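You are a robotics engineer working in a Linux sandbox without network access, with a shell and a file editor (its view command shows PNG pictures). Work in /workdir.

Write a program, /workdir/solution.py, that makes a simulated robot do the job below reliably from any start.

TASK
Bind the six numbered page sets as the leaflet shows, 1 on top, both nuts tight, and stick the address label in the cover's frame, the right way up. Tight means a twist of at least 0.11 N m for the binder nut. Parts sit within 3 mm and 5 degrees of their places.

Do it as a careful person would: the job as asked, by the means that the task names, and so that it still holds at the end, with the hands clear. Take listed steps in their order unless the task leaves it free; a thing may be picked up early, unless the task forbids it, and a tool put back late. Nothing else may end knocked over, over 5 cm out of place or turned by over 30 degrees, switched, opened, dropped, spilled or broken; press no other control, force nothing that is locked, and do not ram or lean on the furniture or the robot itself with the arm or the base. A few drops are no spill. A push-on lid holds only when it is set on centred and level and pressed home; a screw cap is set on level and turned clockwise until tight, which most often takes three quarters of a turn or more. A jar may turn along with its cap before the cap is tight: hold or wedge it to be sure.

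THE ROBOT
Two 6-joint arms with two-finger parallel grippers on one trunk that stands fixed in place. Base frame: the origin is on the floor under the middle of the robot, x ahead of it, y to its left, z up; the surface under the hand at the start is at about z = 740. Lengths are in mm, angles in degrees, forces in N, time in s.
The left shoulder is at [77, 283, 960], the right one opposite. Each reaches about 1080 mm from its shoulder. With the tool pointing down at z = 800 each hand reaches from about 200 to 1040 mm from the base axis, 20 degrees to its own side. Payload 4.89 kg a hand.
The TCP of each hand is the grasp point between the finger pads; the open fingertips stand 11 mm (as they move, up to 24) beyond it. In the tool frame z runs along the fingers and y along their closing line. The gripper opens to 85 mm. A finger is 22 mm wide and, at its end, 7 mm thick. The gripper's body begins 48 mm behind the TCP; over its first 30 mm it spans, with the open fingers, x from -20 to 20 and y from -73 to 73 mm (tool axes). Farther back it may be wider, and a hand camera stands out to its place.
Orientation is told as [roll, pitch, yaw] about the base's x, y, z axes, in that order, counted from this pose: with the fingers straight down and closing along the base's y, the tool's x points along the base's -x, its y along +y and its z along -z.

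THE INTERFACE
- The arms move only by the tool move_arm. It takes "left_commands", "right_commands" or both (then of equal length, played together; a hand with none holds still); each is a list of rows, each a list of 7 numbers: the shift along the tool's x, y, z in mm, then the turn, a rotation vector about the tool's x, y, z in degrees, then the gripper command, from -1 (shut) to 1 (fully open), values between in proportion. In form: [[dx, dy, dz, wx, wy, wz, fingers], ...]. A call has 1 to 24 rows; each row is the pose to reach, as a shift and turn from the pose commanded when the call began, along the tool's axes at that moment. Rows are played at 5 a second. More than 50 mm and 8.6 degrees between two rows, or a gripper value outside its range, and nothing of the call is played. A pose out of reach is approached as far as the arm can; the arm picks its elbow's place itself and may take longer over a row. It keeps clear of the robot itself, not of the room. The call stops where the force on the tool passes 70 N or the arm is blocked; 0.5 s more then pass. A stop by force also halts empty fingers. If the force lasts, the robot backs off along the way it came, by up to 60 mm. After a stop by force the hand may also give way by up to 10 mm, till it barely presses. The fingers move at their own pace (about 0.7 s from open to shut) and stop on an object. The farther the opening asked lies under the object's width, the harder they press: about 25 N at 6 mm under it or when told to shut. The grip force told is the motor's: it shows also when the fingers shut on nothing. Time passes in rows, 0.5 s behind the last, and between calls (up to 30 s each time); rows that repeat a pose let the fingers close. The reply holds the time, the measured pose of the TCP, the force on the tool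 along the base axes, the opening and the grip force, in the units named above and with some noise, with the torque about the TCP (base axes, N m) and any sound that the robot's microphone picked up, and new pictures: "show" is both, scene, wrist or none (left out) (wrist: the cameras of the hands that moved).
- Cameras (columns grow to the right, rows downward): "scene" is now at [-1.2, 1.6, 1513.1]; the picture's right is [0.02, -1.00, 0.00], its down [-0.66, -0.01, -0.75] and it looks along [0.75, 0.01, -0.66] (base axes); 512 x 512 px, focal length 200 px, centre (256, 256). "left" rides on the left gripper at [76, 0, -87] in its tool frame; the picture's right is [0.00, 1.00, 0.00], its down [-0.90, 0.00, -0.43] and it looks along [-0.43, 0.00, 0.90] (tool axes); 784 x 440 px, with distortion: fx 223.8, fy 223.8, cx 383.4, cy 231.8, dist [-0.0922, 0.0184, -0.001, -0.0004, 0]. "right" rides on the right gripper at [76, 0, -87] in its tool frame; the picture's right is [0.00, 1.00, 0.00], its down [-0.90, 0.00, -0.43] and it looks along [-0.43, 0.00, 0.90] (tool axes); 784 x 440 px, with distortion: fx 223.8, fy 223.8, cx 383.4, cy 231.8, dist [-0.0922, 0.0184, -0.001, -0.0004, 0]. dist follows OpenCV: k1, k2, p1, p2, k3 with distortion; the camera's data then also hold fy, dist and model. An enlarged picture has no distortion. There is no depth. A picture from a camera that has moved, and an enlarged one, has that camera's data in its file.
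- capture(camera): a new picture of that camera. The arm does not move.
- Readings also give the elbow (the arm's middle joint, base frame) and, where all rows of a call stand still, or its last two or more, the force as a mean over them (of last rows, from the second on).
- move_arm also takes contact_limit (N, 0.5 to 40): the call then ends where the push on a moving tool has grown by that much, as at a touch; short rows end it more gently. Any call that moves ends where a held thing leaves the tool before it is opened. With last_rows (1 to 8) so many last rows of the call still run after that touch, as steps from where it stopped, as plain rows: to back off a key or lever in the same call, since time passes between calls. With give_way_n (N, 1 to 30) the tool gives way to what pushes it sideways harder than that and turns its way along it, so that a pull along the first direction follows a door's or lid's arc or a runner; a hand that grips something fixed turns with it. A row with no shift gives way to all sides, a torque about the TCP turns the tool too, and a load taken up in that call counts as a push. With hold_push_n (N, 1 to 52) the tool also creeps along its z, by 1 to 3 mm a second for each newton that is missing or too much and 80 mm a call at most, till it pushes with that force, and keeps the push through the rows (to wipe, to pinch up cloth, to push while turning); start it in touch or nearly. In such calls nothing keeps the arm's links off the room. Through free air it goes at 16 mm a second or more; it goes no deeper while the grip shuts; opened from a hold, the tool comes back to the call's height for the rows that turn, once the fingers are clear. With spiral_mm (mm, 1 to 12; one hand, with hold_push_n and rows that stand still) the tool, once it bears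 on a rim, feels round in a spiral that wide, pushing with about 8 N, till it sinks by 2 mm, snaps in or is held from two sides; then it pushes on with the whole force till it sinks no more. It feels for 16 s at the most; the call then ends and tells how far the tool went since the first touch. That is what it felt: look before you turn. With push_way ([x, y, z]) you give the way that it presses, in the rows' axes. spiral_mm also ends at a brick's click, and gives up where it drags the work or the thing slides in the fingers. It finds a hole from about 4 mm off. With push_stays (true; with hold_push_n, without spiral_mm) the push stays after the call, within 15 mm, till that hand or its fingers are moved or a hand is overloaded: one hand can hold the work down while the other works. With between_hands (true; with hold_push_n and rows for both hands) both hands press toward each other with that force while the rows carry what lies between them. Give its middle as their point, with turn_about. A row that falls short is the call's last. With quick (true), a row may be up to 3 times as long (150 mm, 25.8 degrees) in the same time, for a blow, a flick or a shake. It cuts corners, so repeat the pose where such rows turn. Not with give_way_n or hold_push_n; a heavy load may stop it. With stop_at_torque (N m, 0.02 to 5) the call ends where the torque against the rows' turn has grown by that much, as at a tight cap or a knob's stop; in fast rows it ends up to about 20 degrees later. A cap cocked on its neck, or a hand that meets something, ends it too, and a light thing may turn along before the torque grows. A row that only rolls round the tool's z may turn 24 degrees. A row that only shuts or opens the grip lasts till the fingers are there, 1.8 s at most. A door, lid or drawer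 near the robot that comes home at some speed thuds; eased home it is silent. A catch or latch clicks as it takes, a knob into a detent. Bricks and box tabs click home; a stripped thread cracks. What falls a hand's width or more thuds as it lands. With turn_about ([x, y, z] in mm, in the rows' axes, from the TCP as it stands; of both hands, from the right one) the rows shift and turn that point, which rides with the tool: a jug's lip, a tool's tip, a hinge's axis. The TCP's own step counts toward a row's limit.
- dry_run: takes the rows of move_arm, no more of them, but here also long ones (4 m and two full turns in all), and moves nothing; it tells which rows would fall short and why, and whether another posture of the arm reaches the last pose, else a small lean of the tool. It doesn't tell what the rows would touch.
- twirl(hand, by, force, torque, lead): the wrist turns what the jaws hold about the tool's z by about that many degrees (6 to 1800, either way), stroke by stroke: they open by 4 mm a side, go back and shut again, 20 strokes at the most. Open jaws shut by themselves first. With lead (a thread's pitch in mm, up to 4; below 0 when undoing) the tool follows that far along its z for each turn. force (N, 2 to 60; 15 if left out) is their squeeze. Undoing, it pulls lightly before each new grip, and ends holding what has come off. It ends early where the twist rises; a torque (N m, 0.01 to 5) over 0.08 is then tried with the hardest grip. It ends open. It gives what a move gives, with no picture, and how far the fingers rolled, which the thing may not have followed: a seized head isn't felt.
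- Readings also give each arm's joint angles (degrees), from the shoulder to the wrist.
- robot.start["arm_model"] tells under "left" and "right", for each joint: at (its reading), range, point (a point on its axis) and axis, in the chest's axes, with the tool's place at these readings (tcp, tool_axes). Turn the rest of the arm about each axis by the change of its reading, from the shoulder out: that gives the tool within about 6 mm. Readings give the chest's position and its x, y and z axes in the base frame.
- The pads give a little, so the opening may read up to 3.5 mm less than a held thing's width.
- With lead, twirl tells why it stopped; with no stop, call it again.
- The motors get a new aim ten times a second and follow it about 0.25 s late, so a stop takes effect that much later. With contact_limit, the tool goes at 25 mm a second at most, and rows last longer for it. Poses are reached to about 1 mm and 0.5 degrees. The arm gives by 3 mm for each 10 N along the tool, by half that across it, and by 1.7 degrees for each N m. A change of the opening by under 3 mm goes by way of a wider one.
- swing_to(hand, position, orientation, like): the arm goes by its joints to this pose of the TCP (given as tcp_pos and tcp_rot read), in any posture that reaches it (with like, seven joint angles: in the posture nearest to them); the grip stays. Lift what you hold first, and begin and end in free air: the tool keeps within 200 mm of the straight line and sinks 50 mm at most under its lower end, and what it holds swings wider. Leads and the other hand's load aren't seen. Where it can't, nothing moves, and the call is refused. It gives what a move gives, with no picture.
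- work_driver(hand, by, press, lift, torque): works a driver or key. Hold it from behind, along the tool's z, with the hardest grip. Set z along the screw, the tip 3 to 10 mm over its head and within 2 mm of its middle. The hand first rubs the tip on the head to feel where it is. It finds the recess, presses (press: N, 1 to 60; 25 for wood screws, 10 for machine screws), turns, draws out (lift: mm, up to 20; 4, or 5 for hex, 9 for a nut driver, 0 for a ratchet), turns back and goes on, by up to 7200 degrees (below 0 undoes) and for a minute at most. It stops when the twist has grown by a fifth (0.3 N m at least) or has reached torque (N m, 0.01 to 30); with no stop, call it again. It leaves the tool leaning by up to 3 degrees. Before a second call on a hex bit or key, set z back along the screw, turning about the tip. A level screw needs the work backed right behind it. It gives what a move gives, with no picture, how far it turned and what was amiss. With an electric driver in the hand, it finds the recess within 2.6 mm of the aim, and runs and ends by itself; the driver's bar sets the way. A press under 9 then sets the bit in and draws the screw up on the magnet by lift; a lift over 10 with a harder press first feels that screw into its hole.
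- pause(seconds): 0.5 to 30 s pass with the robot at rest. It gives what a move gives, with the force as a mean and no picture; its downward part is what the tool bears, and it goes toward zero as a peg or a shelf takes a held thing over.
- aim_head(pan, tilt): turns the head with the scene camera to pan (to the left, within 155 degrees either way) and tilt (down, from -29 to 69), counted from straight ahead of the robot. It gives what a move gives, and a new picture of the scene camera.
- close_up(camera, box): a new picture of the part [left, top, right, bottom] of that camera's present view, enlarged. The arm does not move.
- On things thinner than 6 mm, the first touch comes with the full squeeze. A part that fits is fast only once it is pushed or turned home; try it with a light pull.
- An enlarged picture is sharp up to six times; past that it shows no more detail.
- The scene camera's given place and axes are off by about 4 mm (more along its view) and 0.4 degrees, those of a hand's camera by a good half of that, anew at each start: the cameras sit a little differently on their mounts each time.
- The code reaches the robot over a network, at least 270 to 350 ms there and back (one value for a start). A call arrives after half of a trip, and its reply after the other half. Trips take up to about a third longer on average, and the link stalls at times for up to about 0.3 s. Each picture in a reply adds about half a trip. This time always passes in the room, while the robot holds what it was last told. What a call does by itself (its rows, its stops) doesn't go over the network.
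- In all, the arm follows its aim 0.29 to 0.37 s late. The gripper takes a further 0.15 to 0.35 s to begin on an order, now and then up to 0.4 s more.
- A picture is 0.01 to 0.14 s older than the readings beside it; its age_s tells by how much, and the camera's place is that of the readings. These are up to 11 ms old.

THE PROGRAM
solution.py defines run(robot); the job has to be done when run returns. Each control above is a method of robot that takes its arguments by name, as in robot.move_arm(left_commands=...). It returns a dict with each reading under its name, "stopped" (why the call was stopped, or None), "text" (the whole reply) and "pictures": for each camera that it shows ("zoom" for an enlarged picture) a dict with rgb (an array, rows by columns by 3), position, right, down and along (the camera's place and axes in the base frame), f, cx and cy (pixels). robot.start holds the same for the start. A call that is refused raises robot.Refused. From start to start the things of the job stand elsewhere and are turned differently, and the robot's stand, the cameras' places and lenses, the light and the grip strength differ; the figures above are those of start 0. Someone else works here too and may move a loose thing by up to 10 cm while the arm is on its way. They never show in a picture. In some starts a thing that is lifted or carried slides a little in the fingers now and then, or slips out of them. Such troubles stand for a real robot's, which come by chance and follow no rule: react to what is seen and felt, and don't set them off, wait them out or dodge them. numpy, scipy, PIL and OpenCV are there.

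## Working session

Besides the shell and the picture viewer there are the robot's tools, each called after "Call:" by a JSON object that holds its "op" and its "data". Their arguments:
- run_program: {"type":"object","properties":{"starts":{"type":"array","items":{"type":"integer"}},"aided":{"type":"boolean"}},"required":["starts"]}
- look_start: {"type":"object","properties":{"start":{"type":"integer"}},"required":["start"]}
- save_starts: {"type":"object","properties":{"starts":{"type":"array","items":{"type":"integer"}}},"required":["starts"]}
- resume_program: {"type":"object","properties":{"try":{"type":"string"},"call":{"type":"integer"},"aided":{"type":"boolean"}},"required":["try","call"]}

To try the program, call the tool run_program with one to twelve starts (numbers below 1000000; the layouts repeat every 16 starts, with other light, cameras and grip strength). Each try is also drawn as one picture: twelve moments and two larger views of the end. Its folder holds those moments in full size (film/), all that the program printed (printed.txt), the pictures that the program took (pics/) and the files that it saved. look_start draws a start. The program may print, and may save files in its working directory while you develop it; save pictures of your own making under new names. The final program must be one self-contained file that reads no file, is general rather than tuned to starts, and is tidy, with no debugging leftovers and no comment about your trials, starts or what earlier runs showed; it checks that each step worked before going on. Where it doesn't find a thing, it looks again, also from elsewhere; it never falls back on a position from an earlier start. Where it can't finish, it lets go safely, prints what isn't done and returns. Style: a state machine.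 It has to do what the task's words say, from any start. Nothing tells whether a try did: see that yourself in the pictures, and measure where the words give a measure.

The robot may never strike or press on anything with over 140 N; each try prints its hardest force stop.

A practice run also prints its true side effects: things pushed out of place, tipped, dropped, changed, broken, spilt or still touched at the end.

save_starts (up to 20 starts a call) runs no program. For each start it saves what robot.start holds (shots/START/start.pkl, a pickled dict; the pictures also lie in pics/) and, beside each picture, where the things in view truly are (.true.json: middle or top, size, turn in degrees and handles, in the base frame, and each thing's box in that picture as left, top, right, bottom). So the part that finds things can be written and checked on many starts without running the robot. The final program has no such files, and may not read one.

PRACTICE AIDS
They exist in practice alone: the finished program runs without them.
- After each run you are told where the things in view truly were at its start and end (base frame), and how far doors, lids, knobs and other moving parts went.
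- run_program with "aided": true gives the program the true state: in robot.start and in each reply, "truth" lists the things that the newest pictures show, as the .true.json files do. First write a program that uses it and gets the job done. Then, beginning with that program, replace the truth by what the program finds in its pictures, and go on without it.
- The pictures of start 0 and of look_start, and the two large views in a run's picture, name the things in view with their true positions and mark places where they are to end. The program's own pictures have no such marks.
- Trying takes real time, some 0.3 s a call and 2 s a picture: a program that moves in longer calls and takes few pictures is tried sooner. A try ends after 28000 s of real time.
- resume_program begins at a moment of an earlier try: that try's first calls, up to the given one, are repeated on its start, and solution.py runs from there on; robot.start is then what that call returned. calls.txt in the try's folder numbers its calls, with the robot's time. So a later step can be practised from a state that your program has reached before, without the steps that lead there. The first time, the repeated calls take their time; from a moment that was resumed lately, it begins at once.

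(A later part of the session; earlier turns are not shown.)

Call:
{"op": "run_program", "data": {"starts": [100,101,102,103,104,105,106,107,108,109,110,111], "aided": true}}

```text
start 100: the program ran to its end; ended at 160 s after 79 calls; force stops 0; side effects: none; picture: runs/042_start100/film.png
truly, at the start (base frame, mm): red page set middle [755.0, 290.0, 839.0], turned -90.0 degrees; orange page set middle [857.0, 290.0, 851.0], turned -90.0 degrees; yellow page set middle [687.0, 290.0, 831.0], turned -90.0 degrees; green page set middle [823.0, 290.0, 847.0], turned -90.0 degrees; blue page set middle [721.0, 290.0, 835.0], turned -90.0 degrees; purple page set middle [789.0, 290.0, 843.0], turned -90.0 degrees; front cover middle [891.0, 290.0, 846.0], turned -90.0 degrees; address label middle [872.0, -301.0, 815.0], turned -59.0 degrees; clamp bar middle [772.0, -366.0, 744.0], turned -105.0 degrees; binder nut middle [679.0, -270.0, 746.0], turned 58.0 degrees; binder nut middle [678.0, -109.0, 746.0], turned 84.0 degrees; post binder middle [810.0, 0.0, 818.0], turned -90.0 degrees
truly, at the end (base frame, mm): red page set middle [755.0, 290.0, 839.0], turned -90.0 degrees; orange page set middle [857.0, 290.0, 851.0], turned -90.0 degrees; yellow page set middle [687.0, 290.0, 831.0], turned -90.0 degrees; green page set middle [823.0, 290.0, 847.0], turned -90.0 degrees; blue page set middle [721.0, 290.0, 835.0], turned -90.0 degrees; purple page set middle [789.0, 290.0, 843.0], turned -90.0 degrees; front cover middle [891.0, 290.0, 846.0], turned -90.0 degrees; address label middle [798.0, 0.0, 803.0], turned -91.0 degrees; clamp bar middle [772.0, -366.0, 744.0], turned -105.0 degrees; binder nut middle [679.0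, -270.0, 746.0], turned 58.0 degrees; binder nut middle [678.0, -109.0, 746.0], turned 84.0 degrees; post binder middle [811.0, -1.0, 818.0], turned -90.0 degrees; label feeder middle [914.0, -276.0, 777.0], turned -59.0 degrees; leaflet middle [1156.0, 87.0, 873.0], turned -79.0 degrees
Not done: page set 6, page set 5, page set 4, page set 3, page set 2, page set 1, front cover, clamp bar, nut, nut, label

start 101: the program ran to its end; ended at 162 s after 79 calls; force stops 0; side effects: none; picture: runs/042_start101/film.png
truly, at the start (base frame, mm): red page set middle [755.0, 290.0, 839.0], turned -90.0 degrees; orange page set middle [857.0, 290.0, 851.0], turned -90.0 degrees; yellow page set middle [687.0, 290.0, 831.0], turned -90.0 degrees; green page set middle [823.0, 290.0, 847.0], turned -90.0 degrees; blue page set middle [721.0, 290.0, 835.0], turned -90.0 degrees; purple page set middle [789.0, 290.0, 843.0], turned -90.0 degrees; front cover middle [891.0, 290.0, 846.0], turned -90.0 degrees; address label middle [889.0, -350.0, 815.0], turned -112.0 degrees; clamp bar middle [840.0, -222.0, 744.0], turned -5.0 degrees; binder nut middle [714.0, -103.0, 746.0], turned -109.0 degrees; binder nut middle [653.0, -236.0, 746.0], turned 125.0 degrees; post binder middle [810.0, 0.0, 818.0], turned -90.0 degrees
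truly, at the end (base frame, mm): red page set middle [755.0, 290.0, 839.0], turned -90.0 degrees; orange page set middle [857.0, 290.0, 851.0], turned -90.0 degrees; yellow page set middle [687.0, 290.0, 831.0], turned -90.0 degrees; green page set middle [823.0, 290.0, 847.0], turned -90.0 degrees; blue page set middle [721.0, 290.0, 835.0], turned -90.0 degrees; purple page set middle [789.0, 290.0, 843.0], turned -90.0 degrees; front cover middle [891.0, 290.0, 846.0], turned -90.0 degrees; address label middle [796.0, -4.0, 803.0], turned -90.0 degrees; clamp bar middle [840.0, -222.0, 744.0], turned -5.0 degrees; binder nut middle [714.0, -103.0, 746.0], turned -109.0 degrees; binder nut middle [653.0, -236.0, 746.0], turned 125.0 degrees; post binder middle [811.0, -2.0, 818.0], turned -90.0 degrees; label feeder middle [934.0, -369.0, 777.0], turned -112.0 degrees; leaflet middle [1137.0, 75.0, 873.0], turned -71.0 degrees
Not done: page set 6, page set 5, page set 4, page set 3, page set 2, page set 1, front cover, clamp bar, nut, nut, label

start 102: the program ran to its end; ended at 161 s after 79 calls; force stops 0; side effects: none; picture: runs/042_start102/film.png
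truly, at the start (base frame, mm): red page set middle [755.0, 340.0, 839.0], turned -90.0 degrees; orange page set middle [857.0, 340.0, 851.0], turned -90.0 degrees; yellow page set middle [687.0, 340.0, 831.0], turned -90.0 degrees; green page set middle [823.0, 340.0, 847.0], turned -90.0 degrees; blue page set middle [721.0, 340.0, 835.0], turned -90.0 degrees; purple page set middle [789.0, 340.0, 843.0], turned -90.0 degrees; front cover middle [891.0, 340.0, 846.0], turned -90.0 degrees; address label middle [810.0, -345.0, 815.0], turned -94.0 degrees; clamp bar middle [864.0, -174.0, 744.0], turned 7.0 degrees; binder nut middle [826.0, -108.0, 746.0], turned -107.0 degrees; binder nut middle [849.0, -242.0, 746.0], turned -44.0 degrees; post binder middle [810.0, 50.0, 818.0], turned -90.0 degrees
truly, at the end (base frame, mm): red page set middle [755.0, 340.0, 839.0], turned -90.0 degrees; orange page set middle [857.0, 340.0, 851.0], turned -90.0 degrees; yellow page set middle [687.0, 340.0, 831.0], turned -90.0 degrees; green page set middle [823.0, 340.0, 847.0], turned -90.0 degrees; blue page set middle [721.0, 340.0, 835.0], turned -90.0 degrees; purple page set middle [789.0, 340.0, 843.0], turned -90.0 degrees; front cover middle [891.0, 340.0, 846.0], turned -90.0 degrees; address label middle [796.0, 50.0, 803.0], turned -90.0 degrees; clamp bar middle [864.0, -174.0, 744.0], turned 7.0 degrees; binder nut middle [826.0, -108.0, 746.0], turned -107.0 degrees; binder nut middle [849.0, -242.0, 746.0], turned -44.0 degrees; post binder middle [812.0, 48.0, 818.0], turned -90.0 degrees; label feeder middle [858.0, -349.0, 777.0], turned -94.0 degrees; leaflet middle [1105.0, 98.0, 873.0], turned -106.0 degrees
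Not done: page set 6, page set 5, page set 4, page set 3, page set 2, page set 1, front cover, clamp bar, nut, nut, label

start 103: the program ran to its end; ended at 248 s after 124 calls; force stops 0; side effects: none; picture: runs/042_start103/film.png
truly, at the start (base frame, mm): red page set middle [755.0, 340.0, 839.0], turned -90.0 degrees; orange page set middle [857.0, 340.0, 851.0], turned -90.0 degrees; yellow page set middle [687.0, 340.0, 831.0], turned -90.0 degrees; green page set middle [823.0, 340.0, 847.0], turned -90.0 degrees; blue page set middle [721.0, 340.0, 835.0], turned -90.0 degrees; purple page set middle [789.0, 340.0, 843.0], turned -90.0 degrees; front cover middle [891.0, 340.0, 846.0], turned -90.0 degrees; address label middle [771.0, -290.0, 815.0], turned -98.0 degrees; clamp bar middle [705.0, 33.0, 744.0], turned 58.0 degrees; binder nut middle [778.0, -123.0, 746.0], turned 94.0 degrees; binder nut middle [726.0, -78.0, 746.0], turned -35.0 degrees
truly, at the end (base frame, mm): red page set middle [755.0, 340.0, 839.0], turned -90.0 degrees; orange page set middle [857.0, 340.0, 851.0], turned -90.0 degrees; yellow page set middle [687.0, 340.0, 831.0], turned -90.0 degrees; green page set middle [823.0, 340.0, 847.0], turned -90.0 degrees; blue page set middle [721.0, 340.0, 835.0], turned -90.0 degrees; purple page set middle [789.0, 340.0, 843.0], turned -90.0 degrees; front cover middle [891.0, 340.0, 846.0], turned -90.0 degrees; address label middle [771.0, -290.0, 815.0], turned -98.0 degrees; clamp bar middle [705.0, 33.0, 744.0], turned 58.0 degrees; binder nut middle [778.0, -123.0, 746.0], turned 94.0 degrees; binder nut middle [726.0, -78.0, 746.0], turned -35.0 degrees
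calibrate: the posts are not in sight
calibrate: the posts are not in sight
calibrate: the views of the posts disagree
calibrate: the views of the posts disagree
Not done: page set 6, page set 5, page set 4, page set 3, page set 2, page set 1, front cover, clamp bar, nut, nut, label

start 104: the program ran to its end; ended at 178 s after 91 calls; force stops 0; side effects: none; picture: runs/042_start104/film.png
truly, at the start (base frame, mm): red page set middle [755.0, 340.0, 839.0], turned -90.0 degrees; orange page set middle [857.0, 340.0, 851.0], turned -90.0 degrees; yellow page set middle [687.0, 340.0, 831.0], turned -90.0 degrees; green page set middle [823.0, 340.0, 847.0], turned -90.0 degrees; blue page set middle [721.0, 340.0, 835.0], turned -90.0 degrees; purple page set middle [789.0, 340.0, 843.0], turned -90.0 degrees; front cover middle [891.0, 340.0, 846.0], turned -90.0 degrees; address label middle [851.0, -256.0, 815.0], turned -104.0 degrees; clamp bar middle [683.0, -249.0, 744.0], turned -51.0 degrees; binder nut middle [889.0, -136.0, 746.0], turned -102.0 degrees; binder nut middle [722.0, -109.0, 746.0], turned 58.0 degrees
truly, at the end (base frame, mm): red page set middle [755.0, 340.0, 839.0], turned -90.0 degrees; orange page set middle [857.0, 340.0, 851.0], turned -90.0 degrees; yellow page set middle [687.0, 340.0, 831.0], turned -90.0 degrees; green page set middle [823.0, 340.0, 847.0], turned -90.0 degrees; blue page set middle [721.0, 340.0, 835.0], turned -90.0 degrees; purple page set middle [789.0, 340.0, 843.0], turned -90.0 degrees; front cover middle [891.0, 340.0, 846.0], turned -90.0 degrees; address label middle [794.0, 49.0, 803.0], turned -91.0 degrees; clamp bar middle [683.0, -249.0, 744.0], turned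 -51.0 degrees; binder nut middle [889.0, -136.0, 746.0], turned -102.0 degrees; binder nut middle [722.0, -109.0, 746.0], turned 58.0 degrees; post binder middle [811.0, 49.0, 818.0], turned -90.0 degrees; label feeder middle [898.0, -268.0, 777.0], turned -104.0 degrees; leaflet middle [1100.0, -65.0, 873.0], turned -87.0 degrees
Not done: page set 6, page set 5, page set 4, page set 3, page set 2, page set 1, front cover, clamp bar, nut, nut, label

start 105: the program ran to its end; ended at 185 s after 91 calls; force stops 0; side effects: none; picture: runs/042_start105/film.png
truly, at the start (base frame, mm): red page set middle [755.0, 290.0, 839.0], turned -90.0 degrees; orange page set middle [857.0, 290.0, 851.0], turned -90.0 degrees; yellow page set middle [687.0, 290.0, 831.0], turned -90.0 degrees; green page set middle [823.0, 290.0, 847.0], turned -90.0 degrees; blue page set middle [721.0, 290.0, 835.0], turned -90.0 degrees; purple page set middle [789.0, 290.0, 843.0], turned -90.0 degrees; front cover middle [891.0, 290.0, 846.0], turned -90.0 degrees; address label middle [874.0, -375.0, 815.0], turned -105.0 degrees; clamp bar middle [712.0, -232.0, 744.0], turned 72.0 degrees; binder nut middle [816.0, -231.0, 746.0], turned -80.0 degrees; binder nut middle [752.0, -391.0, 746.0], turned -8.0 degrees; post binder middle [810.0, 0.0, 818.0], turned -90.0 degrees
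truly, at the end (base frame, mm): red page set middle [755.0, 290.0, 839.0], turned -90.0 degrees; orange page set middle [857.0, 290.0, 851.0], turned -90.0 degrees; yellow page set middle [687.0, 290.0, 831.0], turned -90.0 degrees; green page set middle [823.0, 290.0, 847.0], turned -90.0 degrees; blue page set middle [721.0, 290.0, 835.0], turned -90.0 degrees; purple page set middle [789.0, 290.0, 843.0], turned -90.0 degrees; front cover middle [891.0, 290.0, 846.0], turned -90.0 degrees; address label middle [796.0, -1.0, 803.0], turned -91.0 degrees; clamp bar middle [712.0, -232.0, 744.0], turned 72.0 degrees; binder nut middle [816.0, -231.0, 746.0], turned -80.0 degrees; binder nut middle [752.0, -391.0, 746.0], turned -8.0 degrees; post binder middle [811.0, -1.0, 818.0], turned -90.0 degrees; leaflet middle [1115.0, -70.0, 873.0], turned -109.0 degrees; label feeder middle [921.0, -388.0, 777.0], turned -105.0 degrees
Not done: page set 6, page set 5, page set 4, page set 3, page set 2, page set 1, front cover, clamp bar, nut, nut, label

start 106: the program ran to its end; ended at 197 s after 92 calls; force stops 0; side effects: none; picture: runs/042_start106/film.png
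truly, at the start (base frame, mm): red page set middle [755.0, 90.0, 839.0], turned -90.0 degrees; orange page set middle [857.0, 90.0, 851.0], turned -90.0 degrees; yellow page set middle [687.0, 90.0, 831.0], turned -90.0 degrees; green page set middle [823.0, 90.0, 847.0], turned -90.0 degrees; blue page set middle [721.0, 90.0, 835.0], turned -90.0 degrees; purple page set middle [789.0, 90.0, 843.0], turned -90.0 degrees; front cover middle [891.0, 90.0, 846.0], turned -90.0 degrees; address label middle [743.0, -595.0, 815.0], turned -75.0 degrees; clamp bar middle [931.0, -78.0, 744.0], turned 104.0 degrees; binder nut middle [843.0, -450.0, 746.0], turned -95.0 degrees; binder nut middle [765.0, -377.0, 746.0], turned 75.0 degrees; post binder middle [810.0, -200.0, 818.0], turned -90.0 degrees
truly, at the end (base frame, mm): red page set middle [755.0, 90.0, 839.0], turned -90.0 degrees; orange page set middle [857.0, 90.0, 851.0], turned -90.0 degrees; yellow page set middle [687.0, 90.0, 831.0], turned -90.0 degrees; green page set middle [823.0, 90.0, 847.0], turned -90.0 degrees; blue page set middle [721.0, 90.0, 835.0], turned -90.0 degrees; purple page set middle [789.0, 90.0, 843.0], turned -90.0 degrees; front cover middle [891.0, 90.0, 846.0], turned -90.0 degrees; address label middle [794.0, -201.0, 803.0], turned -93.0 degrees; clamp bar middle [931.0, -78.0, 744.0], turned 104.0 degrees; binder nut middle [843.0, -450.0, 746.0], turned -95.0 degrees; binder nut middle [765.0, -377.0, 746.0], turned 75.0 degrees; post binder middle [811.0, -202.0, 818.0], turned -90.0 degrees; label feeder middle [790.0, -582.0, 777.0], turned -75.0 degrees; leaflet middle [1147.0, -293.0, 873.0], turned -85.0 degrees
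Not done: page set 6, page set 5, page set 4, page set 3, page set 2, page set 1, front cover, clamp bar, nut, nut, label

start 107: the program ran to its end; ended at 193 s after 91 calls; force stops 0; side effects: none; picture: runs/042_start107/film.png
truly, at the start (base frame, mm): red page set middle [805.0, 240.0, 839.0], turned -90.0 degrees; orange page set middle [907.0, 240.0, 851.0], turned -90.0 degrees; yellow page set middle [737.0, 240.0, 831.0], turned -90.0 degrees; green page set middle [873.0, 240.0, 847.0], turned -90.0 degrees; blue page set middle [771.0, 240.0, 835.0], turned -90.0 degrees; purple page set middle [839.0, 240.0, 843.0], turned -90.0 degrees; front cover middle [941.0, 240.0, 846.0], turned -90.0 degrees; address label middle [751.0, -423.0, 815.0], turned -68.0 degrees; clamp bar middle [940.0, -258.0, 744.0], turned -20.0 degrees; binder nut middle [722.0, -149.0, 746.0], turned -34.0 degrees; binder nut middle [788.0, -271.0, 746.0], turned 89.0 degrees
truly, at the end (base frame, mm): red page set middle [805.0, 240.0, 839.0], turned -90.0 degrees; orange page set middle [907.0, 240.0, 851.0], turned -90.0 degrees; yellow page set middle [737.0, 240.0, 831.0], turned -90.0 degrees; green page set middle [873.0, 240.0, 847.0], turned -90.0 degrees; blue page set middle [771.0, 240.0, 835.0], turned -90.0 degrees; purple page set middle [839.0, 240.0, 843.0], turned -90.0 degrees; front cover middle [941.0, 240.0, 846.0], turned -90.0 degrees; address label middle [972.0, -49.0, 794.0], turned -91.0 degrees; clamp bar middle [940.0, -258.0, 744.0], turned -20.0 degrees; binder nut middle [722.0, -149.0, 746.0], turned -34.0 degrees; binder nut middle [788.0, -271.0, 746.0], turned 89.0 degrees; post binder middle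 [991.0, -52.0, 798.0], turned -90.0 degrees; label feeder middle [795.0, -404.0, 777.0], turned -69.0 degrees; leaflet middle [1203.0, 7.0, 873.0], turned -101.0 degrees
Not done: page set 6, page set 5, page set 4, page set 3, page set 2, page set 1, front cover, clamp bar, nut, nut, label

start 108: the program ran to its end; ended at 158 s after 79 calls; force stops 0; side effects: none; picture: runs/042_start108/film.png
truly, at the start (base frame, mm): red page set middle [755.0, 340.0, 839.0], turned -90.0 degrees; orange page set middle [857.0, 340.0, 851.0], turned -90.0 degrees; yellow page set middle [687.0, 340.0, 831.0], turned -90.0 degrees; green page set middle [823.0, 340.0, 847.0], turned -90.0 degrees; blue page set middle [721.0, 340.0, 835.0], turned -90.0 degrees; purple page set middle [789.0, 340.0, 843.0], turned -90.0 degrees; front cover middle [891.0, 340.0, 846.0], turned -90.0 degrees; address label middle [876.0, -253.0, 815.0], turned -89.0 degrees; clamp bar middle [752.0, -115.0, 744.0], turned 1.0 degrees; binder nut middle [832.0, -223.0, 746.0], turned 29.0 degrees; binder nut middle [715.0, -287.0, 746.0], turned 124.0 degrees; post binder middle [810.0, 50.0, 818.0], turned -90.0 degrees; label feeder middle [925.0, -252.0, 777.0], turned -89.0 degrees
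truly, at the end (base frame, mm): red page set middle [755.0, 340.0, 839.0], turned -90.0 degrees; orange page set middle [857.0, 340.0, 851.0], turned -90.0 degrees; yellow page set middle [687.0, 340.0, 831.0], turned -90.0 degrees; green page set middle [823.0, 340.0, 847.0], turned -90.0 degrees; blue page set middle [721.0, 340.0, 835.0], turned -90.0 degrees; purple page set middle [789.0, 340.0, 843.0], turned -90.0 degrees; front cover middle [891.0, 340.0, 846.0], turned -90.0 degrees; address label middle [795.0, 46.0, 803.0], turned -92.0 degrees; clamp bar middle [752.0, -115.0, 744.0], turned 1.0 degrees; binder nut middle [832.0, -223.0, 746.0], turned 29.0 degrees; binder nut middle [715.0, -287.0, 746.0], turned 124.0 degrees; post binder middle [812.0, 48.0, 818.0], turned -90.0 degrees; leaflet middle [1054.0, 141.0, 873.0], turned -90.0 degrees; label feeder middle [925.0, -252.0, 777.0], turned -89.0 degrees
Not done: page set 6, page set 5, page set 4, page set 3, page set 2, page set 1, front cover, clamp bar, nut, nut, label

start 109: the program ran to its end; ended at 158 s after 79 calls; force stops 0; side effects: none; picture: runs/042_start109/film.png
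truly, at the start (base frame, mm): red page set middle [755.0, 290.0, 839.0], turned -90.0 degrees; orange page set middle [857.0, 290.0, 851.0], turned -90.0 degrees; yellow page set middle [687.0, 290.0, 831.0], turned -90.0 degrees; green page set middle [823.0, 290.0, 847.0], turned -90.0 degrees; blue page set middle [721.0, 290.0, 835.0], turned -90.0 degrees; purple page set middle [789.0, 290.0, 843.0], turned -90.0 degrees; front cover middle [891.0, 290.0, 846.0], turned -90.0 degrees; address label middle [786.0, -387.0, 815.0], turned -98.0 degrees; clamp bar middle [656.0, -106.0, 744.0], turned -123.0 degrees; binder nut middle [846.0, -174.0, 746.0], turned -74.0 degrees; binder nut middle [850.0, -261.0, 746.0], turned -40.0 degrees; post binder middle [810.0, 0.0, 818.0], turned -90.0 degrees
truly, at the end (base frame, mm): red page set middle [755.0, 290.0, 839.0], turned -90.0 degrees; orange page set middle [857.0, 290.0, 851.0], turned -90.0 degrees; yellow page set middle [687.0, 290.0, 831.0], turned -90.0 degrees; green page set middle [823.0, 290.0, 847.0], turned -90.0 degrees; blue page set middle [721.0, 290.0, 835.0], turned -90.0 degrees; purple page set middle [789.0, 290.0, 843.0], turned -90.0 degrees; front cover middle [891.0, 290.0, 846.0], turned -90.0 degrees; address label middle [797.0, -2.0, 803.0], turned -90.0 degrees; clamp bar middle [656.0, -106.0, 744.0], turned -123.0 degrees; binder nut middle [846.0, -174.0, 746.0], turned -74.0 degrees; binder nut middle [850.0, -261.0, 746.0], turned -40.0 degrees; post binder middle [811.0, -2.0, 818.0], turned -90.0 degrees; label feeder middle [832.0, -395.0, 777.0], turned -98.0 degrees; leaflet middle [1092.0, 68.0, 873.0], turned -85.0 degrees
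Not done: page set 6, page set 5, page set 4, page set 3, page set 2, page set 1, front cover, clamp bar, nut, nut, label

start 110: the program ran to its end; ended at 160 s after 80 calls; force stops 0; side effects: none; picture: runs/042_start110/film.png
truly, at the start (base frame, mm): red page set middle [805.0, 190.0, 839.0], turned -90.0 degrees; orange page set middle [907.0, 190.0, 851.0], turned -90.0 degrees; yellow page set middle [737.0, 190.0, 831.0], turned -90.0 degrees; green page set middle [873.0, 190.0, 847.0], turned -90.0 degrees; blue page set middle [771.0, 190.0, 835.0], turned -90.0 degrees; purple page set middle [839.0, 190.0, 843.0], turned -90.0 degrees; front cover middle [941.0, 190.0, 846.0], turned -90.0 degrees; address label middle [724.0, -498.0, 815.0], turned -78.0 degrees; clamp bar middle [945.0, -340.0, 744.0], turned 67.0 degrees; binder nut middle [702.0, -345.0, 746.0], turned 89.0 degrees; binder nut middle [806.0, -264.0, 746.0], turned -93.0 degrees; post binder middle [860.0, -100.0, 818.0], turned -90.0 degrees
truly, at the end (base frame, mm): red page set middle [805.0, 190.0, 839.0], turned -90.0 degrees; orange page set middle [907.0, 190.0, 851.0], turned -90.0 degrees; yellow page set middle [737.0, 190.0, 831.0], turned -90.0 degrees; green page set middle [873.0, 190.0, 847.0], turned -90.0 degrees; blue page set middle [771.0, 190.0, 835.0], turned -90.0 degrees; purple page set middle [839.0, 190.0, 843.0], turned -90.0 degrees; front cover middle [941.0, 190.0, 846.0], turned -90.0 degrees; address label middle [841.0, -105.0, 803.0], turned -90.0 degrees; clamp bar middle [945.0, -340.0, 744.0], turned 67.0 degrees; binder nut middle [702.0, -345.0, 746.0], turned 89.0 degrees; binder nut middle [806.0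, -264.0, 746.0], turned -93.0 degrees; post binder middle [861.0, -102.0, 818.0], turned -90.0 degrees; label feeder middle [771.0, -488.0, 777.0], turned -78.0 degrees; leaflet middle [1165.0, -19.0, 873.0], turned -70.0 degrees
Not done: page set 6, page set 5, page set 4, page set 3, page set 2, page set 1, front cover, clamp bar, nut, nut, label

start 111: the program ran to its end; ended at 165 s after 80 calls; force stops 0; side effects: none; picture: runs/042_start111/film.png
truly, at the start (base frame, mm): red page set middle [755.0, 190.0, 839.0], turned -90.0 degrees; orange page set middle [857.0, 190.0, 851.0], turned -90.0 degrees; yellow page set middle [687.0, 190.0, 831.0], turned -90.0 degrees; green page set middle [823.0, 190.0, 847.0], turned -90.0 degrees; blue page set middle [721.0, 190.0, 835.0], turned -90.0 degrees; purple page set middle [789.0, 190.0, 843.0], turned -90.0 degrees; front cover middle [891.0, 190.0, 846.0], turned -90.0 degrees; address label middle [846.0, -418.0, 815.0], turned -75.0 degrees; clamp bar middle [707.0, -574.0, 744.0], turned -107.0 degrees; binder nut middle [771.0, -440.0, 746.0], turned -177.0 degrees; binder nut middle [771.0, -379.0, 746.0], turned 120.0 degrees; post binder middle [810.0, -100.0, 818.0], turned -90.0 degrees; label feeder middle [894.0, -405.0, 777.0], turned -75.0 degrees
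truly, at the end (base frame, mm): red page set middle [755.0, 190.0, 839.0], turned -90.0 degrees; orange page set middle [857.0, 190.0, 851.0], turned -90.0 degrees; yellow page set middle [687.0, 190.0, 831.0], turned -90.0 degrees; green page set middle [823.0, 190.0, 847.0], turned -90.0 degrees; blue page set middle [721.0, 190.0, 835.0], turned -90.0 degrees; purple page set middle [789.0, 190.0, 843.0], turned -90.0 degrees; front cover middle [891.0, 190.0, 846.0], turned -90.0 degrees; address label middle [795.0, -101.0, 803.0], turned -91.0 degrees; clamp bar middle [707.0, -574.0, 744.0], turned -107.0 degrees; binder nut middle [771.0, -440.0, 746.0], turned -177.0 degrees; binder nut middle [771.0, -379.0, 746.0], turned 120.0 degrees; post binder middle [811.0, -102.0, 818.0], turned -90.0 degrees; label feeder middle [893.0, -405.0, 777.0], turned -75.0 degrees; leaflet middle [1118.0, -41.0, 873.0], turned -109.0 degrees
Not done: page set 6, page set 5, page set 4, page set 3, page set 2, page set 1, front cover, clamp bar, nut, nut, label
```

```bash
cd /workdir; grep -h RESULT runs/042_start*/log.txt | sort -k3,3 | cut -c1-150; for s in 103 107; do echo "== $s"; grep -E "==|SETBACK|#|post binder" runs/042_start$s/log.txt | cut -c1-170 | head -70; done
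```

```text
   # RESULT 0 15.4 [ 1.03 -1.67] 0.0 [ 1.78 -2.13] 0.0
   # RESULT 0 35.9 [-0.52 -4.4 ] -2.5 [ 1.04 -4.78] -2.0
   # RESULT 1 12.2 [-0.2  -1.71] 0.0 [ 1.78 -2.07] 0.0
   # RESULT 1 15.4 [-2.02 -1.96] 0.0 [ 1.95 -2.64] -0.5
   # RESULT 1 17.7 [-0.77 -2.21] 0.0 [ 1.66 -2.24] -0.5
   # RESULT 1 24.1 [-1.22 -2.  ] 0.5 [ 2.21 -2.12] -0.5
   # RESULT 1 30.1 [-2.84 -7.47] -0.5 [-0.73 -7.44] -0.5
   # RESULT 2 25.4 [ 1.11 -1.5 ] 0.0 [ 2.41 -1.82] 0.0
   # RESULT 2 36.3 [ 1.61 -2.84] -1.5 [ 1.08 -3.12] -2.5
   # RESULT 3 18.7 [ 2.26 -1.68] -2.5 [ 1.06 19.27] 15.0
   # RESULT 3 29.5 [-2.25 -1.05] -0.5 [ 1.75 -1.38] -2.0
== 103
== survey after call 0
   # candidate 0.701 [806.77  47.06 802.  ] 0.0
== calibrate after call 9
      T post binder (810.0, 50.0, 818.0) -90.0 0 [800.0, 836.0]
   # tips 3.843 3.501
   # tips 3.732 4.266
   # tips 3.664 4.334
   # tips 3.584 3.1
   # tips 2.983 0.502
!! SETBACK calibrate the posts are not in sight
== recover after call 28
== survey after call 30
   # candidate 0.695 [810.34  49.73 802.  ] 0.0
== calibrate after call 39
   # tips 3.68 3.367
   # tips 3.621 4.313
   # tips 3.725 4.326
   # tips 3.47 3.097
   # tips 2.941 0.515
!! SETBACK calibrate the posts are not in sight
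== recover after call 58
== survey after call 60
   # candidate 0.694 [810.33  49.57 802.  ] 0.0
== calibrate after call 69
   # tips 3.737 3.423
   # tips 3.639 4.335
   # tips 3.573 4.296
   # tips 3.52 3.065
   # tips 2.918 1.489
   # tips 3.583 3.326
!! SETBACK calibrate the views of the posts disagree
== recover after call 91
== survey after call 92
   # candidate 0.697 [810.23  49.61 802.  ] 0.0
== calibrate after call 101
   # tips 3.635 3.492
   # tips 3.791 4.287
   # tips 3.619 4.306
   # tips 3.383 3.05
   # tips 2.87 1.432
   # tips 3.552 3.302
!! SETBACK calibrate the views of the posts disagree
== finish after call 123
== 107
== survey after call 0
   # candidate 0.664 [848.72 -52.53 802.  ] -1.0
== calibrate after call 9
      T post binder (860.0, -50.0, 818.0) -90.0 0 [800.0, 836.0]
   # tips 2.7 2.794
   # tips 3.313 3.949
   # tips 3.219 3.859
   # tips 3.546 2.885
   # tips 2.671 3.509
   # tips 3.833 3.595
== peel_label after call 31
   # candidate 0.89 [ 750.61 -419.74  816.  ] 21.0
   # label 0.833 0.688 [ 751.04 -423.15  816.  ] 22.0
   # label again 1.055 [ 0.31 -0.03  0.  ] 0.0
      T post binder (859.0, -50.0, 818.0) -90.0 0 [800.0, 837.0]
      T post binder (860.0, -51.0, 818.0) -90.0 0 [800.0, 836.0]
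      T post binder (856.0, -51.0, 823.0) -90.0 11 [791.0, 856.0]
      T post binder (861.0, -51.0, 820.0) -90.0 3 [798.0, 841.0]
      T post binder (861.0, -52.0, 820.0) -90.0 3 [798.0, 841.0]
== press_label after call 77
      T post binder (910.0, -52.0, 822.0) -90.0 3 [800.0, 844.0]
      T post binder (959.0, -52.0, 825.0) -90.0 5 [800.0, 851.0]
      T post binder (991.0, -52.0, 798.0) -90.0 35 [740.0, 857.0]
   # RESULT 3 18.7 [ 2.26 -1.68] -2.5 [ 1.06 19.27] 15.0
```

View /workdir/runs/042_start107/film.png

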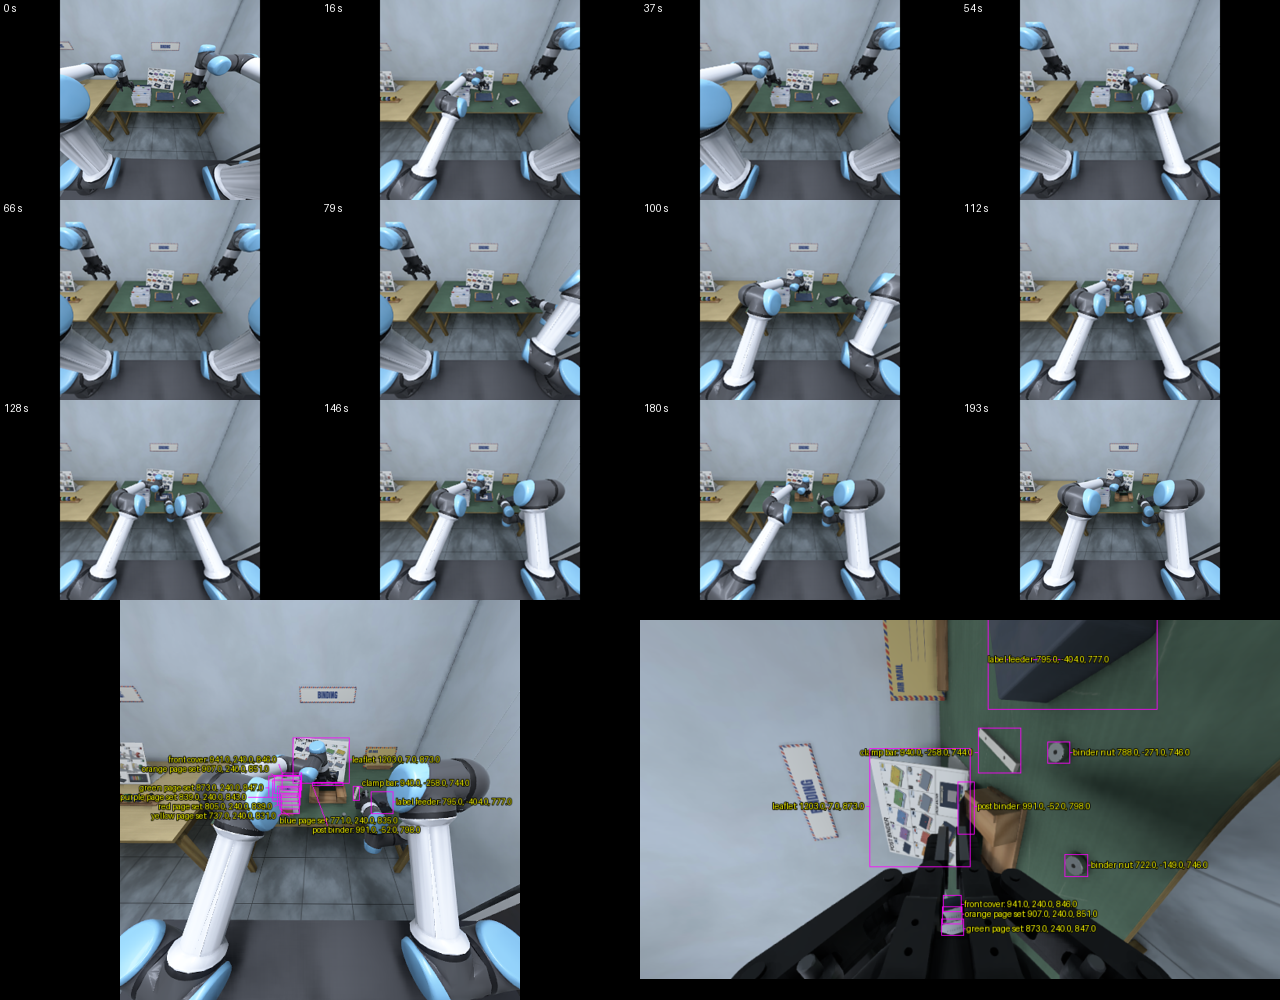

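View /workdir/runs/042_start103/film.png

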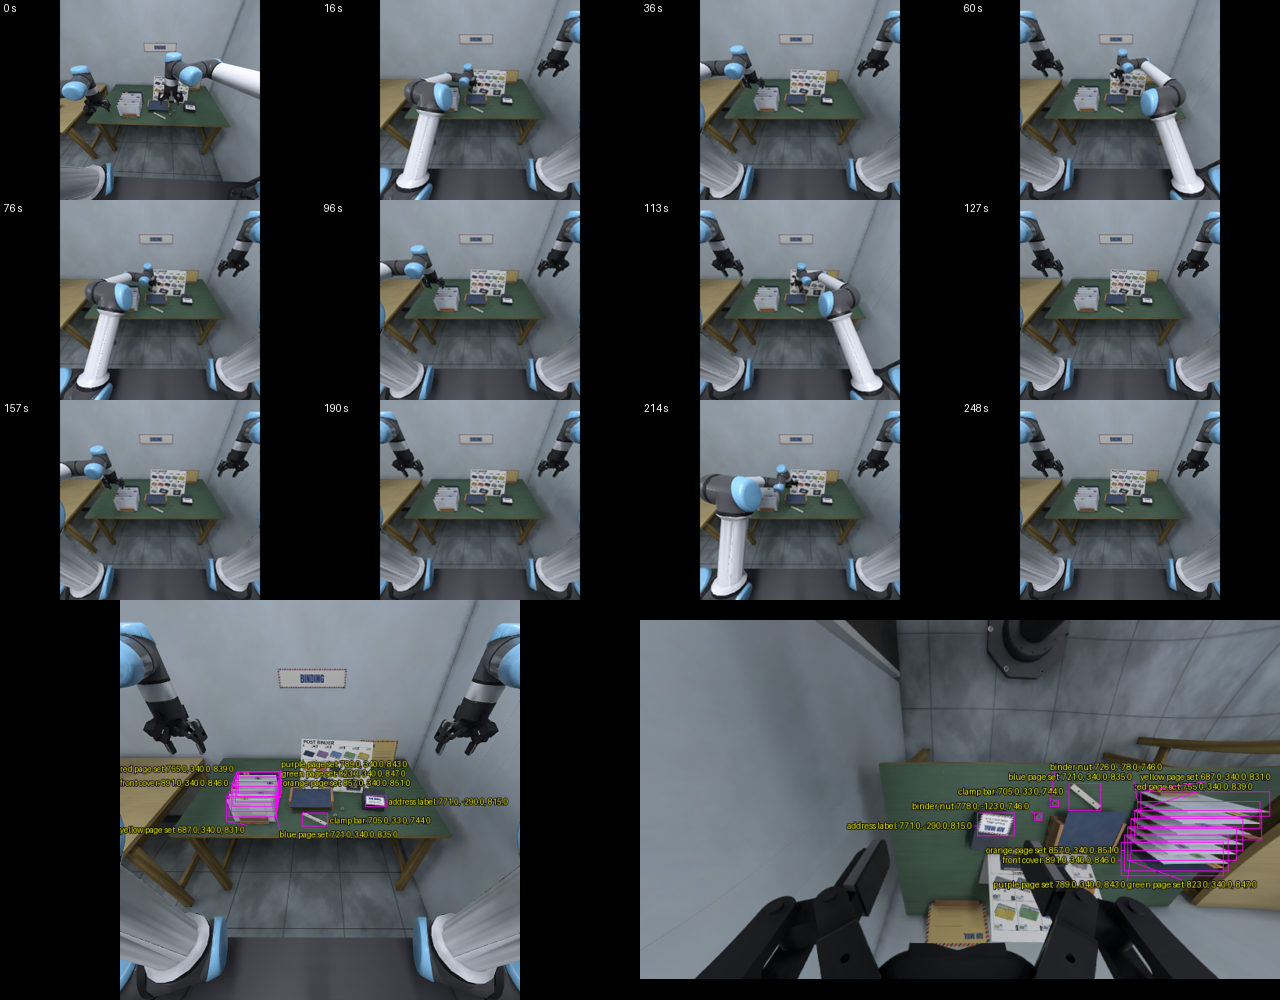

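```bash
cd /workdir; awk '/label again/{f=1} f' runs/042_start107/log.txt | grep -vE "T (red|orange|yellow|green|blue|purple|front|clamp|binder nut|leaf|label f)" | sed -n '12,75p' | cut -c1-170; ls runs/042_start103/pics | head -30
```

```text
52 104.9 r 6 [805.7, -94.3, 821.3] [-71.8, -0.1, 90.1] F [0.3, -0.7, -0.3] T [-0.04, 0.0, -0.01] w 0.4 18.5 
      T address label (847.0, -48.0, 811.0) -90.0 11 [803.0, 819.0]
53 106.4 pause 
      T address label (847.0, -47.0, 811.0) -90.0 11 [803.0, 819.0]
54 106.4 close_up left [814.6, -31.3, 908.8] [9.2, 15.4, -179.6]
55 111.4 l 10 [846.1, -30.3, 841.0] [11.7, 0.0, -120.8] F [-0.7, 0.1, 0.3] T [-0.01, 0.01, 0.01] w 0.0 21.1 
56 113.7 l 8 [846.7, -30.5, 829.6] [11.7, 0.0, -120.8] F [-0.3, 0.0, 0.7] T [-0.05, 0.06, -0.03] w 0.0 21.3 stopped in row 6 (left hand): the force on the tool changed by
      T address label (847.0, -48.0, 811.0) -91.0 15 [803.0, 819.0]
57 115.7 l 5 [846.4, -30.8, 829.2] [12.0, 0.0, -120.8] F [-0.5, 2.6, 9.7] T [-0.05, 0.01, 0.02] w 0.0 20.5 
      T address label (847.0, -48.0, 811.0) -91.0 13 [803.0, 819.0]
58 117.5 l 4 [823.6, -14.6, 826.9] [12.3, 0.1, -120.8] F [2.3, -2.7, 8.8] T [-0.01, -0.09, 0.01] w 0.0 21.9 
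      T address label (846.0, -48.0, 811.0) -91.0 15 [803.0, 819.0]
      T post binder (859.0, -50.0, 818.0) -90.0 0 [800.0, 837.0]
59 120.0 l 6 [823.2, -14.4, 826.9] [12.2, 0.0, -120.8] F [2.3, -2.7, 8.5] T [-0.01, -0.1, -0.04] w 0.0 20.7 
      T address label (846.0, -47.0, 811.0) -91.0 15 [803.0, 819.0]
60 121.9 l 4 [845.1, -12.1, 827.1] [11.8, 0.0, -121.3] F [-3.4, 0.8, 6.2] T [0.05, 0.07, -0.01] w 0.0 21.3 
      T post binder (860.0, -51.0, 818.0) -90.0 0 [800.0, 836.0]
61 124.2 l 6 [845.4, -12.1, 827.0] [11.9, 0.0, -121.4] F [-3.2, -1.0, 9.7] T [-0.01, 0.03, -0.01] w 0.0 21.1 
      T address label (848.0, -48.0, 811.0) -91.0 15 [803.0, 819.0]
62 126.0 l 4 [867.3, -12.5, 827.0] [11.7, -0.1, -120.9] F [-4.1, 0.0, 7.9] T [0.05, 0.1, 0.0] w 0.0 21.5 
63 128.3 l 6 [867.6, -12.7, 827.0] [11.8, -0.1, -120.9] F [-3.0, 0.0, 8.3] T [0.02, 0.07, -0.01] w 0.0 20.8 
64 130.2 l 4 [867.9, -31.9, 827.2] [11.9, 0.2, -120.8] F [-1.0, 4.9, 8.9] T [0.11, 0.05, -0.05] w 0.0 20.8 
      T address label (848.0, -49.0, 811.0) -93.0 22 [803.0, 820.0]
65 132.4 l 6 [867.9, -32.1, 827.2] [12.0, 0.3, -120.8] F [0.3, 3.3, 8.3] T [0.08, -0.05, -0.03] w 0.0 21.1 
66 134.5 l 5 [824.7, -34.0, 827.7] [12.3, 0.1, -120.7] F [2.8, 2.7, 10.0] T [-0.02, -0.08, 0.02] w 0.0 16.0 
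      T address label (844.0, -47.0, 809.0) -91.0 14 [799.0, 818.0]
      T post binder (856.0, -51.0, 823.0) -90.0 11 [791.0, 856.0]
67 136.7 l 6 [824.6, -33.8, 827.7] [12.4, -0.1, -120.7] F [2.3, 1.3, 8.9] T [-0.09, -0.08, 0.03] w 0.0 15.9 
      T address label (845.0, -47.0, 809.0) -91.0 14 [799.0, 818.0]
68 138.6 l 4 [842.2, -36.6, 829.7] [11.7, -0.5, -121.4] F [-8.5, 3.4, 13.5] T [-0.1, 0.24, -0.1] w 0.0 16.7 
      T address label (849.0, -49.0, 810.0) -92.0 10 [803.0, 817.0]
      T post binder (861.0, -51.0, 820.0) -90.0 3 [798.0, 841.0]
69 140.8 l 6 [842.7, -36.5, 830.3] [11.8, -0.5, -121.3] F [-3.8, 0.1, 9.3] T [-0.11, 0.11, -0.05] w 0.0 21.4 
      T address label (849.0, -49.0, 811.0) -92.0 11 [803.0, 818.0]
70 142.8 r 2 [806.9, -94.5, 821.5] [-71.6, 0.3, 89.7] F [0.5, 1.2, 1.8] T [0.02, -0.03, 0.0] w 4.5 0.1 
      T address label (849.0, -49.0, 811.0) -92.0 3 [803.0, 820.0]
      T post binder (861.0, -52.0, 820.0) -90.0 3 [798.0, 841.0]
71 144.1 r 1 [791.1, -127.1, 822.8] [-71.6, -0.2, 90.2] F [-0.8, -0.3, -0.5] T [0.03, 0.0, 0.04] w 4.9 0.0 
      T address label (849.0, -49.0, 805.0) -92.0 3 [802.0, 807.0]
72 146.2 r 5 [697.9, -226.5, 914.2] [-71.7, -0.2, 90.2] F [-0.2, 0.2, -0.1] T [0.01, -0.02, 0.02] w 4.9 0.0 
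73 147.8 l 3 [846.3, -17.2, 889.6] [11.8, 0.4, -120.7] F [-0.2, 0.1, -0.4] T [-0.03, 0.01, -0.02] w 0.0 20.7 
      T address label (849.0, -49.0, 804.0) -92.0 3 [802.0, 806.0]
74 150.6 l 8 [814.5, -31.5, 910.7] [9.1, 15.5, -179.8] F [0.2, 0.1, -0.5] T [-0.01, -0.01, 0.02] w 85.2 0.2 
75 152.0 pause 
76 152.0 close_up left [814.5, -31.5, 910.4] [9.1, 15.4, -179.7]
77 157.3 l 10 [846.3, -31.0, 843.8] [11.9, -0.1, -120.9] F [-0.7, 0.9, -0.6] T [-0.02, 0.0, 0.02] w 0.0 21.5 
== press_label after call 77
78 159.2 l 4 [821.8, -30.7, 827.9] [11.9, -0.1, -121.0] F [-0.5, 0.6, 0.4] T [-0.02, 0.01, 0.03] w 0.0 20.5 
79 162.7 l 12 [871.9, -31.6, 829.5] [11.9, 0.0, -120.9] F [-4.3, 1.8, 5.5] T [0.08, 0.08, 0.02] w 0.0 20.9 
      T address label (898.0, -49.0, 806.0) -92.0 3 [804.0, 808.0]
      T post binder (910.0, -52.0, 822.0) -90.0 3 [800.0, 844.0]
80 165.0 l 6 [825.2, -50.8, 825.8] [12.6, 0.2, -120.9] F [1.8, -0.1, 5.2] T [0.01, -0.09, -0.02] w 0.0 20.7 
81 168.5 l 12 [875.4, -51.2, 825.8] [12.3, 0.2, -120.9] F [-3.6, 1.1, 4.9] T [0.06, 0.03, 0.0] w 0.0 15.6 
      T address label (947.0, -49.0, 809.0) -92.0 5 [806.0, 813.0]
      T post binder (959.0, -52.0, 825.0) -90.0 5 [800.0, 851.0]
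82 170.8 l 6 [821.9, -71.1, 823.6] [11.9, -0.2, -121.0] F [-0.4, 0.0, 0.2] T [-0.02, -0.02, -0.02] w 0.0 21.2 
      T address label (972.0, -49.0, 794.0) -91.0 35 [773.0, 814.0]
      T post binder (991.0, -52.0, 798.0) -90.0 35 [740.0, 857.0]
83 174.2 l 12 [872.8, -70.8, 793.5] [11.9, -0.2, -121.0] F [0.2, 0.7, 0.3] T [-0.03, -0.02, 0.01] w 0.0 21.0 
84 176.7 l 7 [822.1, -90.2, 827.3] [12.2, 0.5, -121.0] F [0.3, 0.4, 0.1] T [0.03, 0.0, 0.01] w 0.0 20.8 
85 180.2 l 12 [872.8, -90.4, 796.4] [12.2, 0.1, -121.0] F [-1.0, -0.3, -0.5] T [0.01, -0.02, 0.03] w 0.0 21.2 
86 183.0 l 9 [821.0, -11.5, 828.5] [11.8, 0.2, -120.9] F [-0.8, 0.7, 0.1] T [0.04, 0.0, 0.0] w 0.0 20.4 
87 186.5 l 12 [872.6, -11.3, 797.6] [11.7, 0.2, -121.0] F [0.2, 0.3, 0.4] T [-0.01, 0.01, 0.02] w 0.0 20.7 
88 188.3 l 3 [847.6, -15.4, 897.6] [12.1, -0.2, -120.9] F [-1.5, -1.1, -0.1] T [-0.01, 0.04, 0.01] w 0.0 20.9 
000_left.json
000_left.png
000_right.json
000_right.png
000_scene.json
000_scene.png
004_scene.json
004_scene.png
005_zoom.json
005_zoom.png
006_zoom.json
006_zoom.png
007_zoom.json
007_zoom.png
008_zoom.json
008_zoom.png
009_zoom.json
009_zoom.png
010_zoom.json
010_zoom.png
014_zoom.json
014_zoom.png
018_zoom.json
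018_zoom.png
022_zoom.json
022_zoom.png
026_zoom.json
026_zoom.png
031_zoom.json
031_zoom.png
```

```bash
cd /workdir; for r in runs/039_start{49,50,52,56,58,60,62,63,73,77}; do echo -n "$r: "; awk '/== lay_label/{f=1} f' $r/log.txt | grep "T post binder" | awk '{print $8}' | sort | uniq -c | tr '\n' ' '; awk '/== press_label/{f=1} /== inspect/{exit} f' $r/log.txt | grep -E "^[0-9]+ [0-9.]+ l" | sed -E 's/^[0-9]+ [0-9.]+ l ([0-9]+) \[[^,]*, [^,]*, ([0-9.]+)\].* F \[[^,]*, [^,]*, ([-0-9.]+)\].*/\2:\3/' | tr '\n' ' '; echo; done; python3 - <<'EOF'
from PIL import Image
ims=[Image.open('/workdir/runs/042_start103/pics/%s_zoom.png'%n) for n in ('022','026','031')]
print([i.size for i in ims])
EOF
sed -n 1,45p runs/042_start103/calls.txt | cut -c1-100 | tail -30
```

```text
runs/039_start49: 843.2:10.2 843.6:5.1 843.6:0.6 843.3:6.0 844.0:2.6 843.6:5.9 843.6:2.9 843.4:6.0 843.3:2.6 843.3:4.3 910.6:0.2 
runs/039_start50:       1 0 843.3:10.5 843.4:6.2 843.5:2.0 843.4:9.1 843.7:2.6 843.6:6.2 843.5:1.3 843.2:1.7 843.4:2.9 843.3:4.7 911.5:-0.1 
runs/039_start52:       2 0       1 1 843.1:9.8 843.4:5.0 843.4:3.5 843.3:3.9 843.8:2.7 843.5:5.4 843.6:2.0 843.1:5.0 843.5:2.3 843.3:5.9 912.1:-0.2 
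runs/039_start56:       5 0 843.4:8.1 843.4:5.4 843.4:2.1 843.3:6.2 843.5:2.1 843.6:7.1 843.5:3.0 843.4:5.4 843.7:1.8 843.3:4.7 909.5:0.0 
runs/039_start58:       4 0 842.4:10.2 842.8:7.1 843.0:0.3 842.7:5.5 842.9:3.0 842.9:6.2 842.9:3.3 842.5:4.2 842.8:3.5 842.7:4.8 910.4:0.4 
runs/039_start60:       1 0 843.3:8.4 843.5:5.9 843.5:3.2 843.5:4.7 843.5:2.1 843.3:5.7 843.6:1.2 842.9:5.4 843.6:1.5 843.1:6.8 910.1:0.3 
runs/039_start62:       2 0 843.1:8.7 843.0:6.5 843.6:1.2 842.9:1.7 843.6:1.5 843.2:6.5 843.4:1.1 842.9:5.5 843.4:1.9 843.3:4.4 912.4:0.5 
runs/039_start63: 843.2:8.9 843.4:4.7 843.5:3.1 843.2:5.7 843.9:2.2 843.1:7.9 843.4:2.0 843.2:4.8 843.4:2.2 843.3:4.3 911.7:0.0 
runs/039_start73: 843.6:7.0 843.6:5.6 843.7:2.5 843.2:5.9 843.9:3.1 843.5:4.6 843.9:1.1 843.3:4.9 843.6:1.4 843.5:5.7 909.7:0.2 
runs/039_start77:       1 0 843.0:10.9 843.4:4.5 843.5:4.0 843.0:7.2 844.1:-0.7 843.5:5.9 843.5:1.5 843.2:11.5 843.5:4.0 843.4:4.6 910.5:-0.6 
[(784, 443), (784, 443), (784, 443)]
16 28.3 s move_arm
17 29.7 s pause
18 30.1 s close_up
19 35.9 s move_arm
20 37.4 s pause
21 37.8 s close_up
22 40.1 s move_arm
23 44.8 s move_arm
24 46.3 s pause
25 46.7 s close_up
26 52.8 s move_arm
27 54.2 s pause
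28 54.6 s close_up
29 56.8 s pause
30 59.5 s move_arm
31 61.3 s move_arm
32 65.5 s move_arm
33 66.8 s aim_head
34 67.4 s close_up
35 68.0 s close_up
36 68.6 s close_up
37 69.2 s close_up
38 70.2 s close_up
39 70.9 s close_up
40 75.5 s move_arm
41 76.8 s pause
42 77.2 s close_up
43 83.4 s move_arm
44 84.8 s pause
45 85.3 s close_up
```

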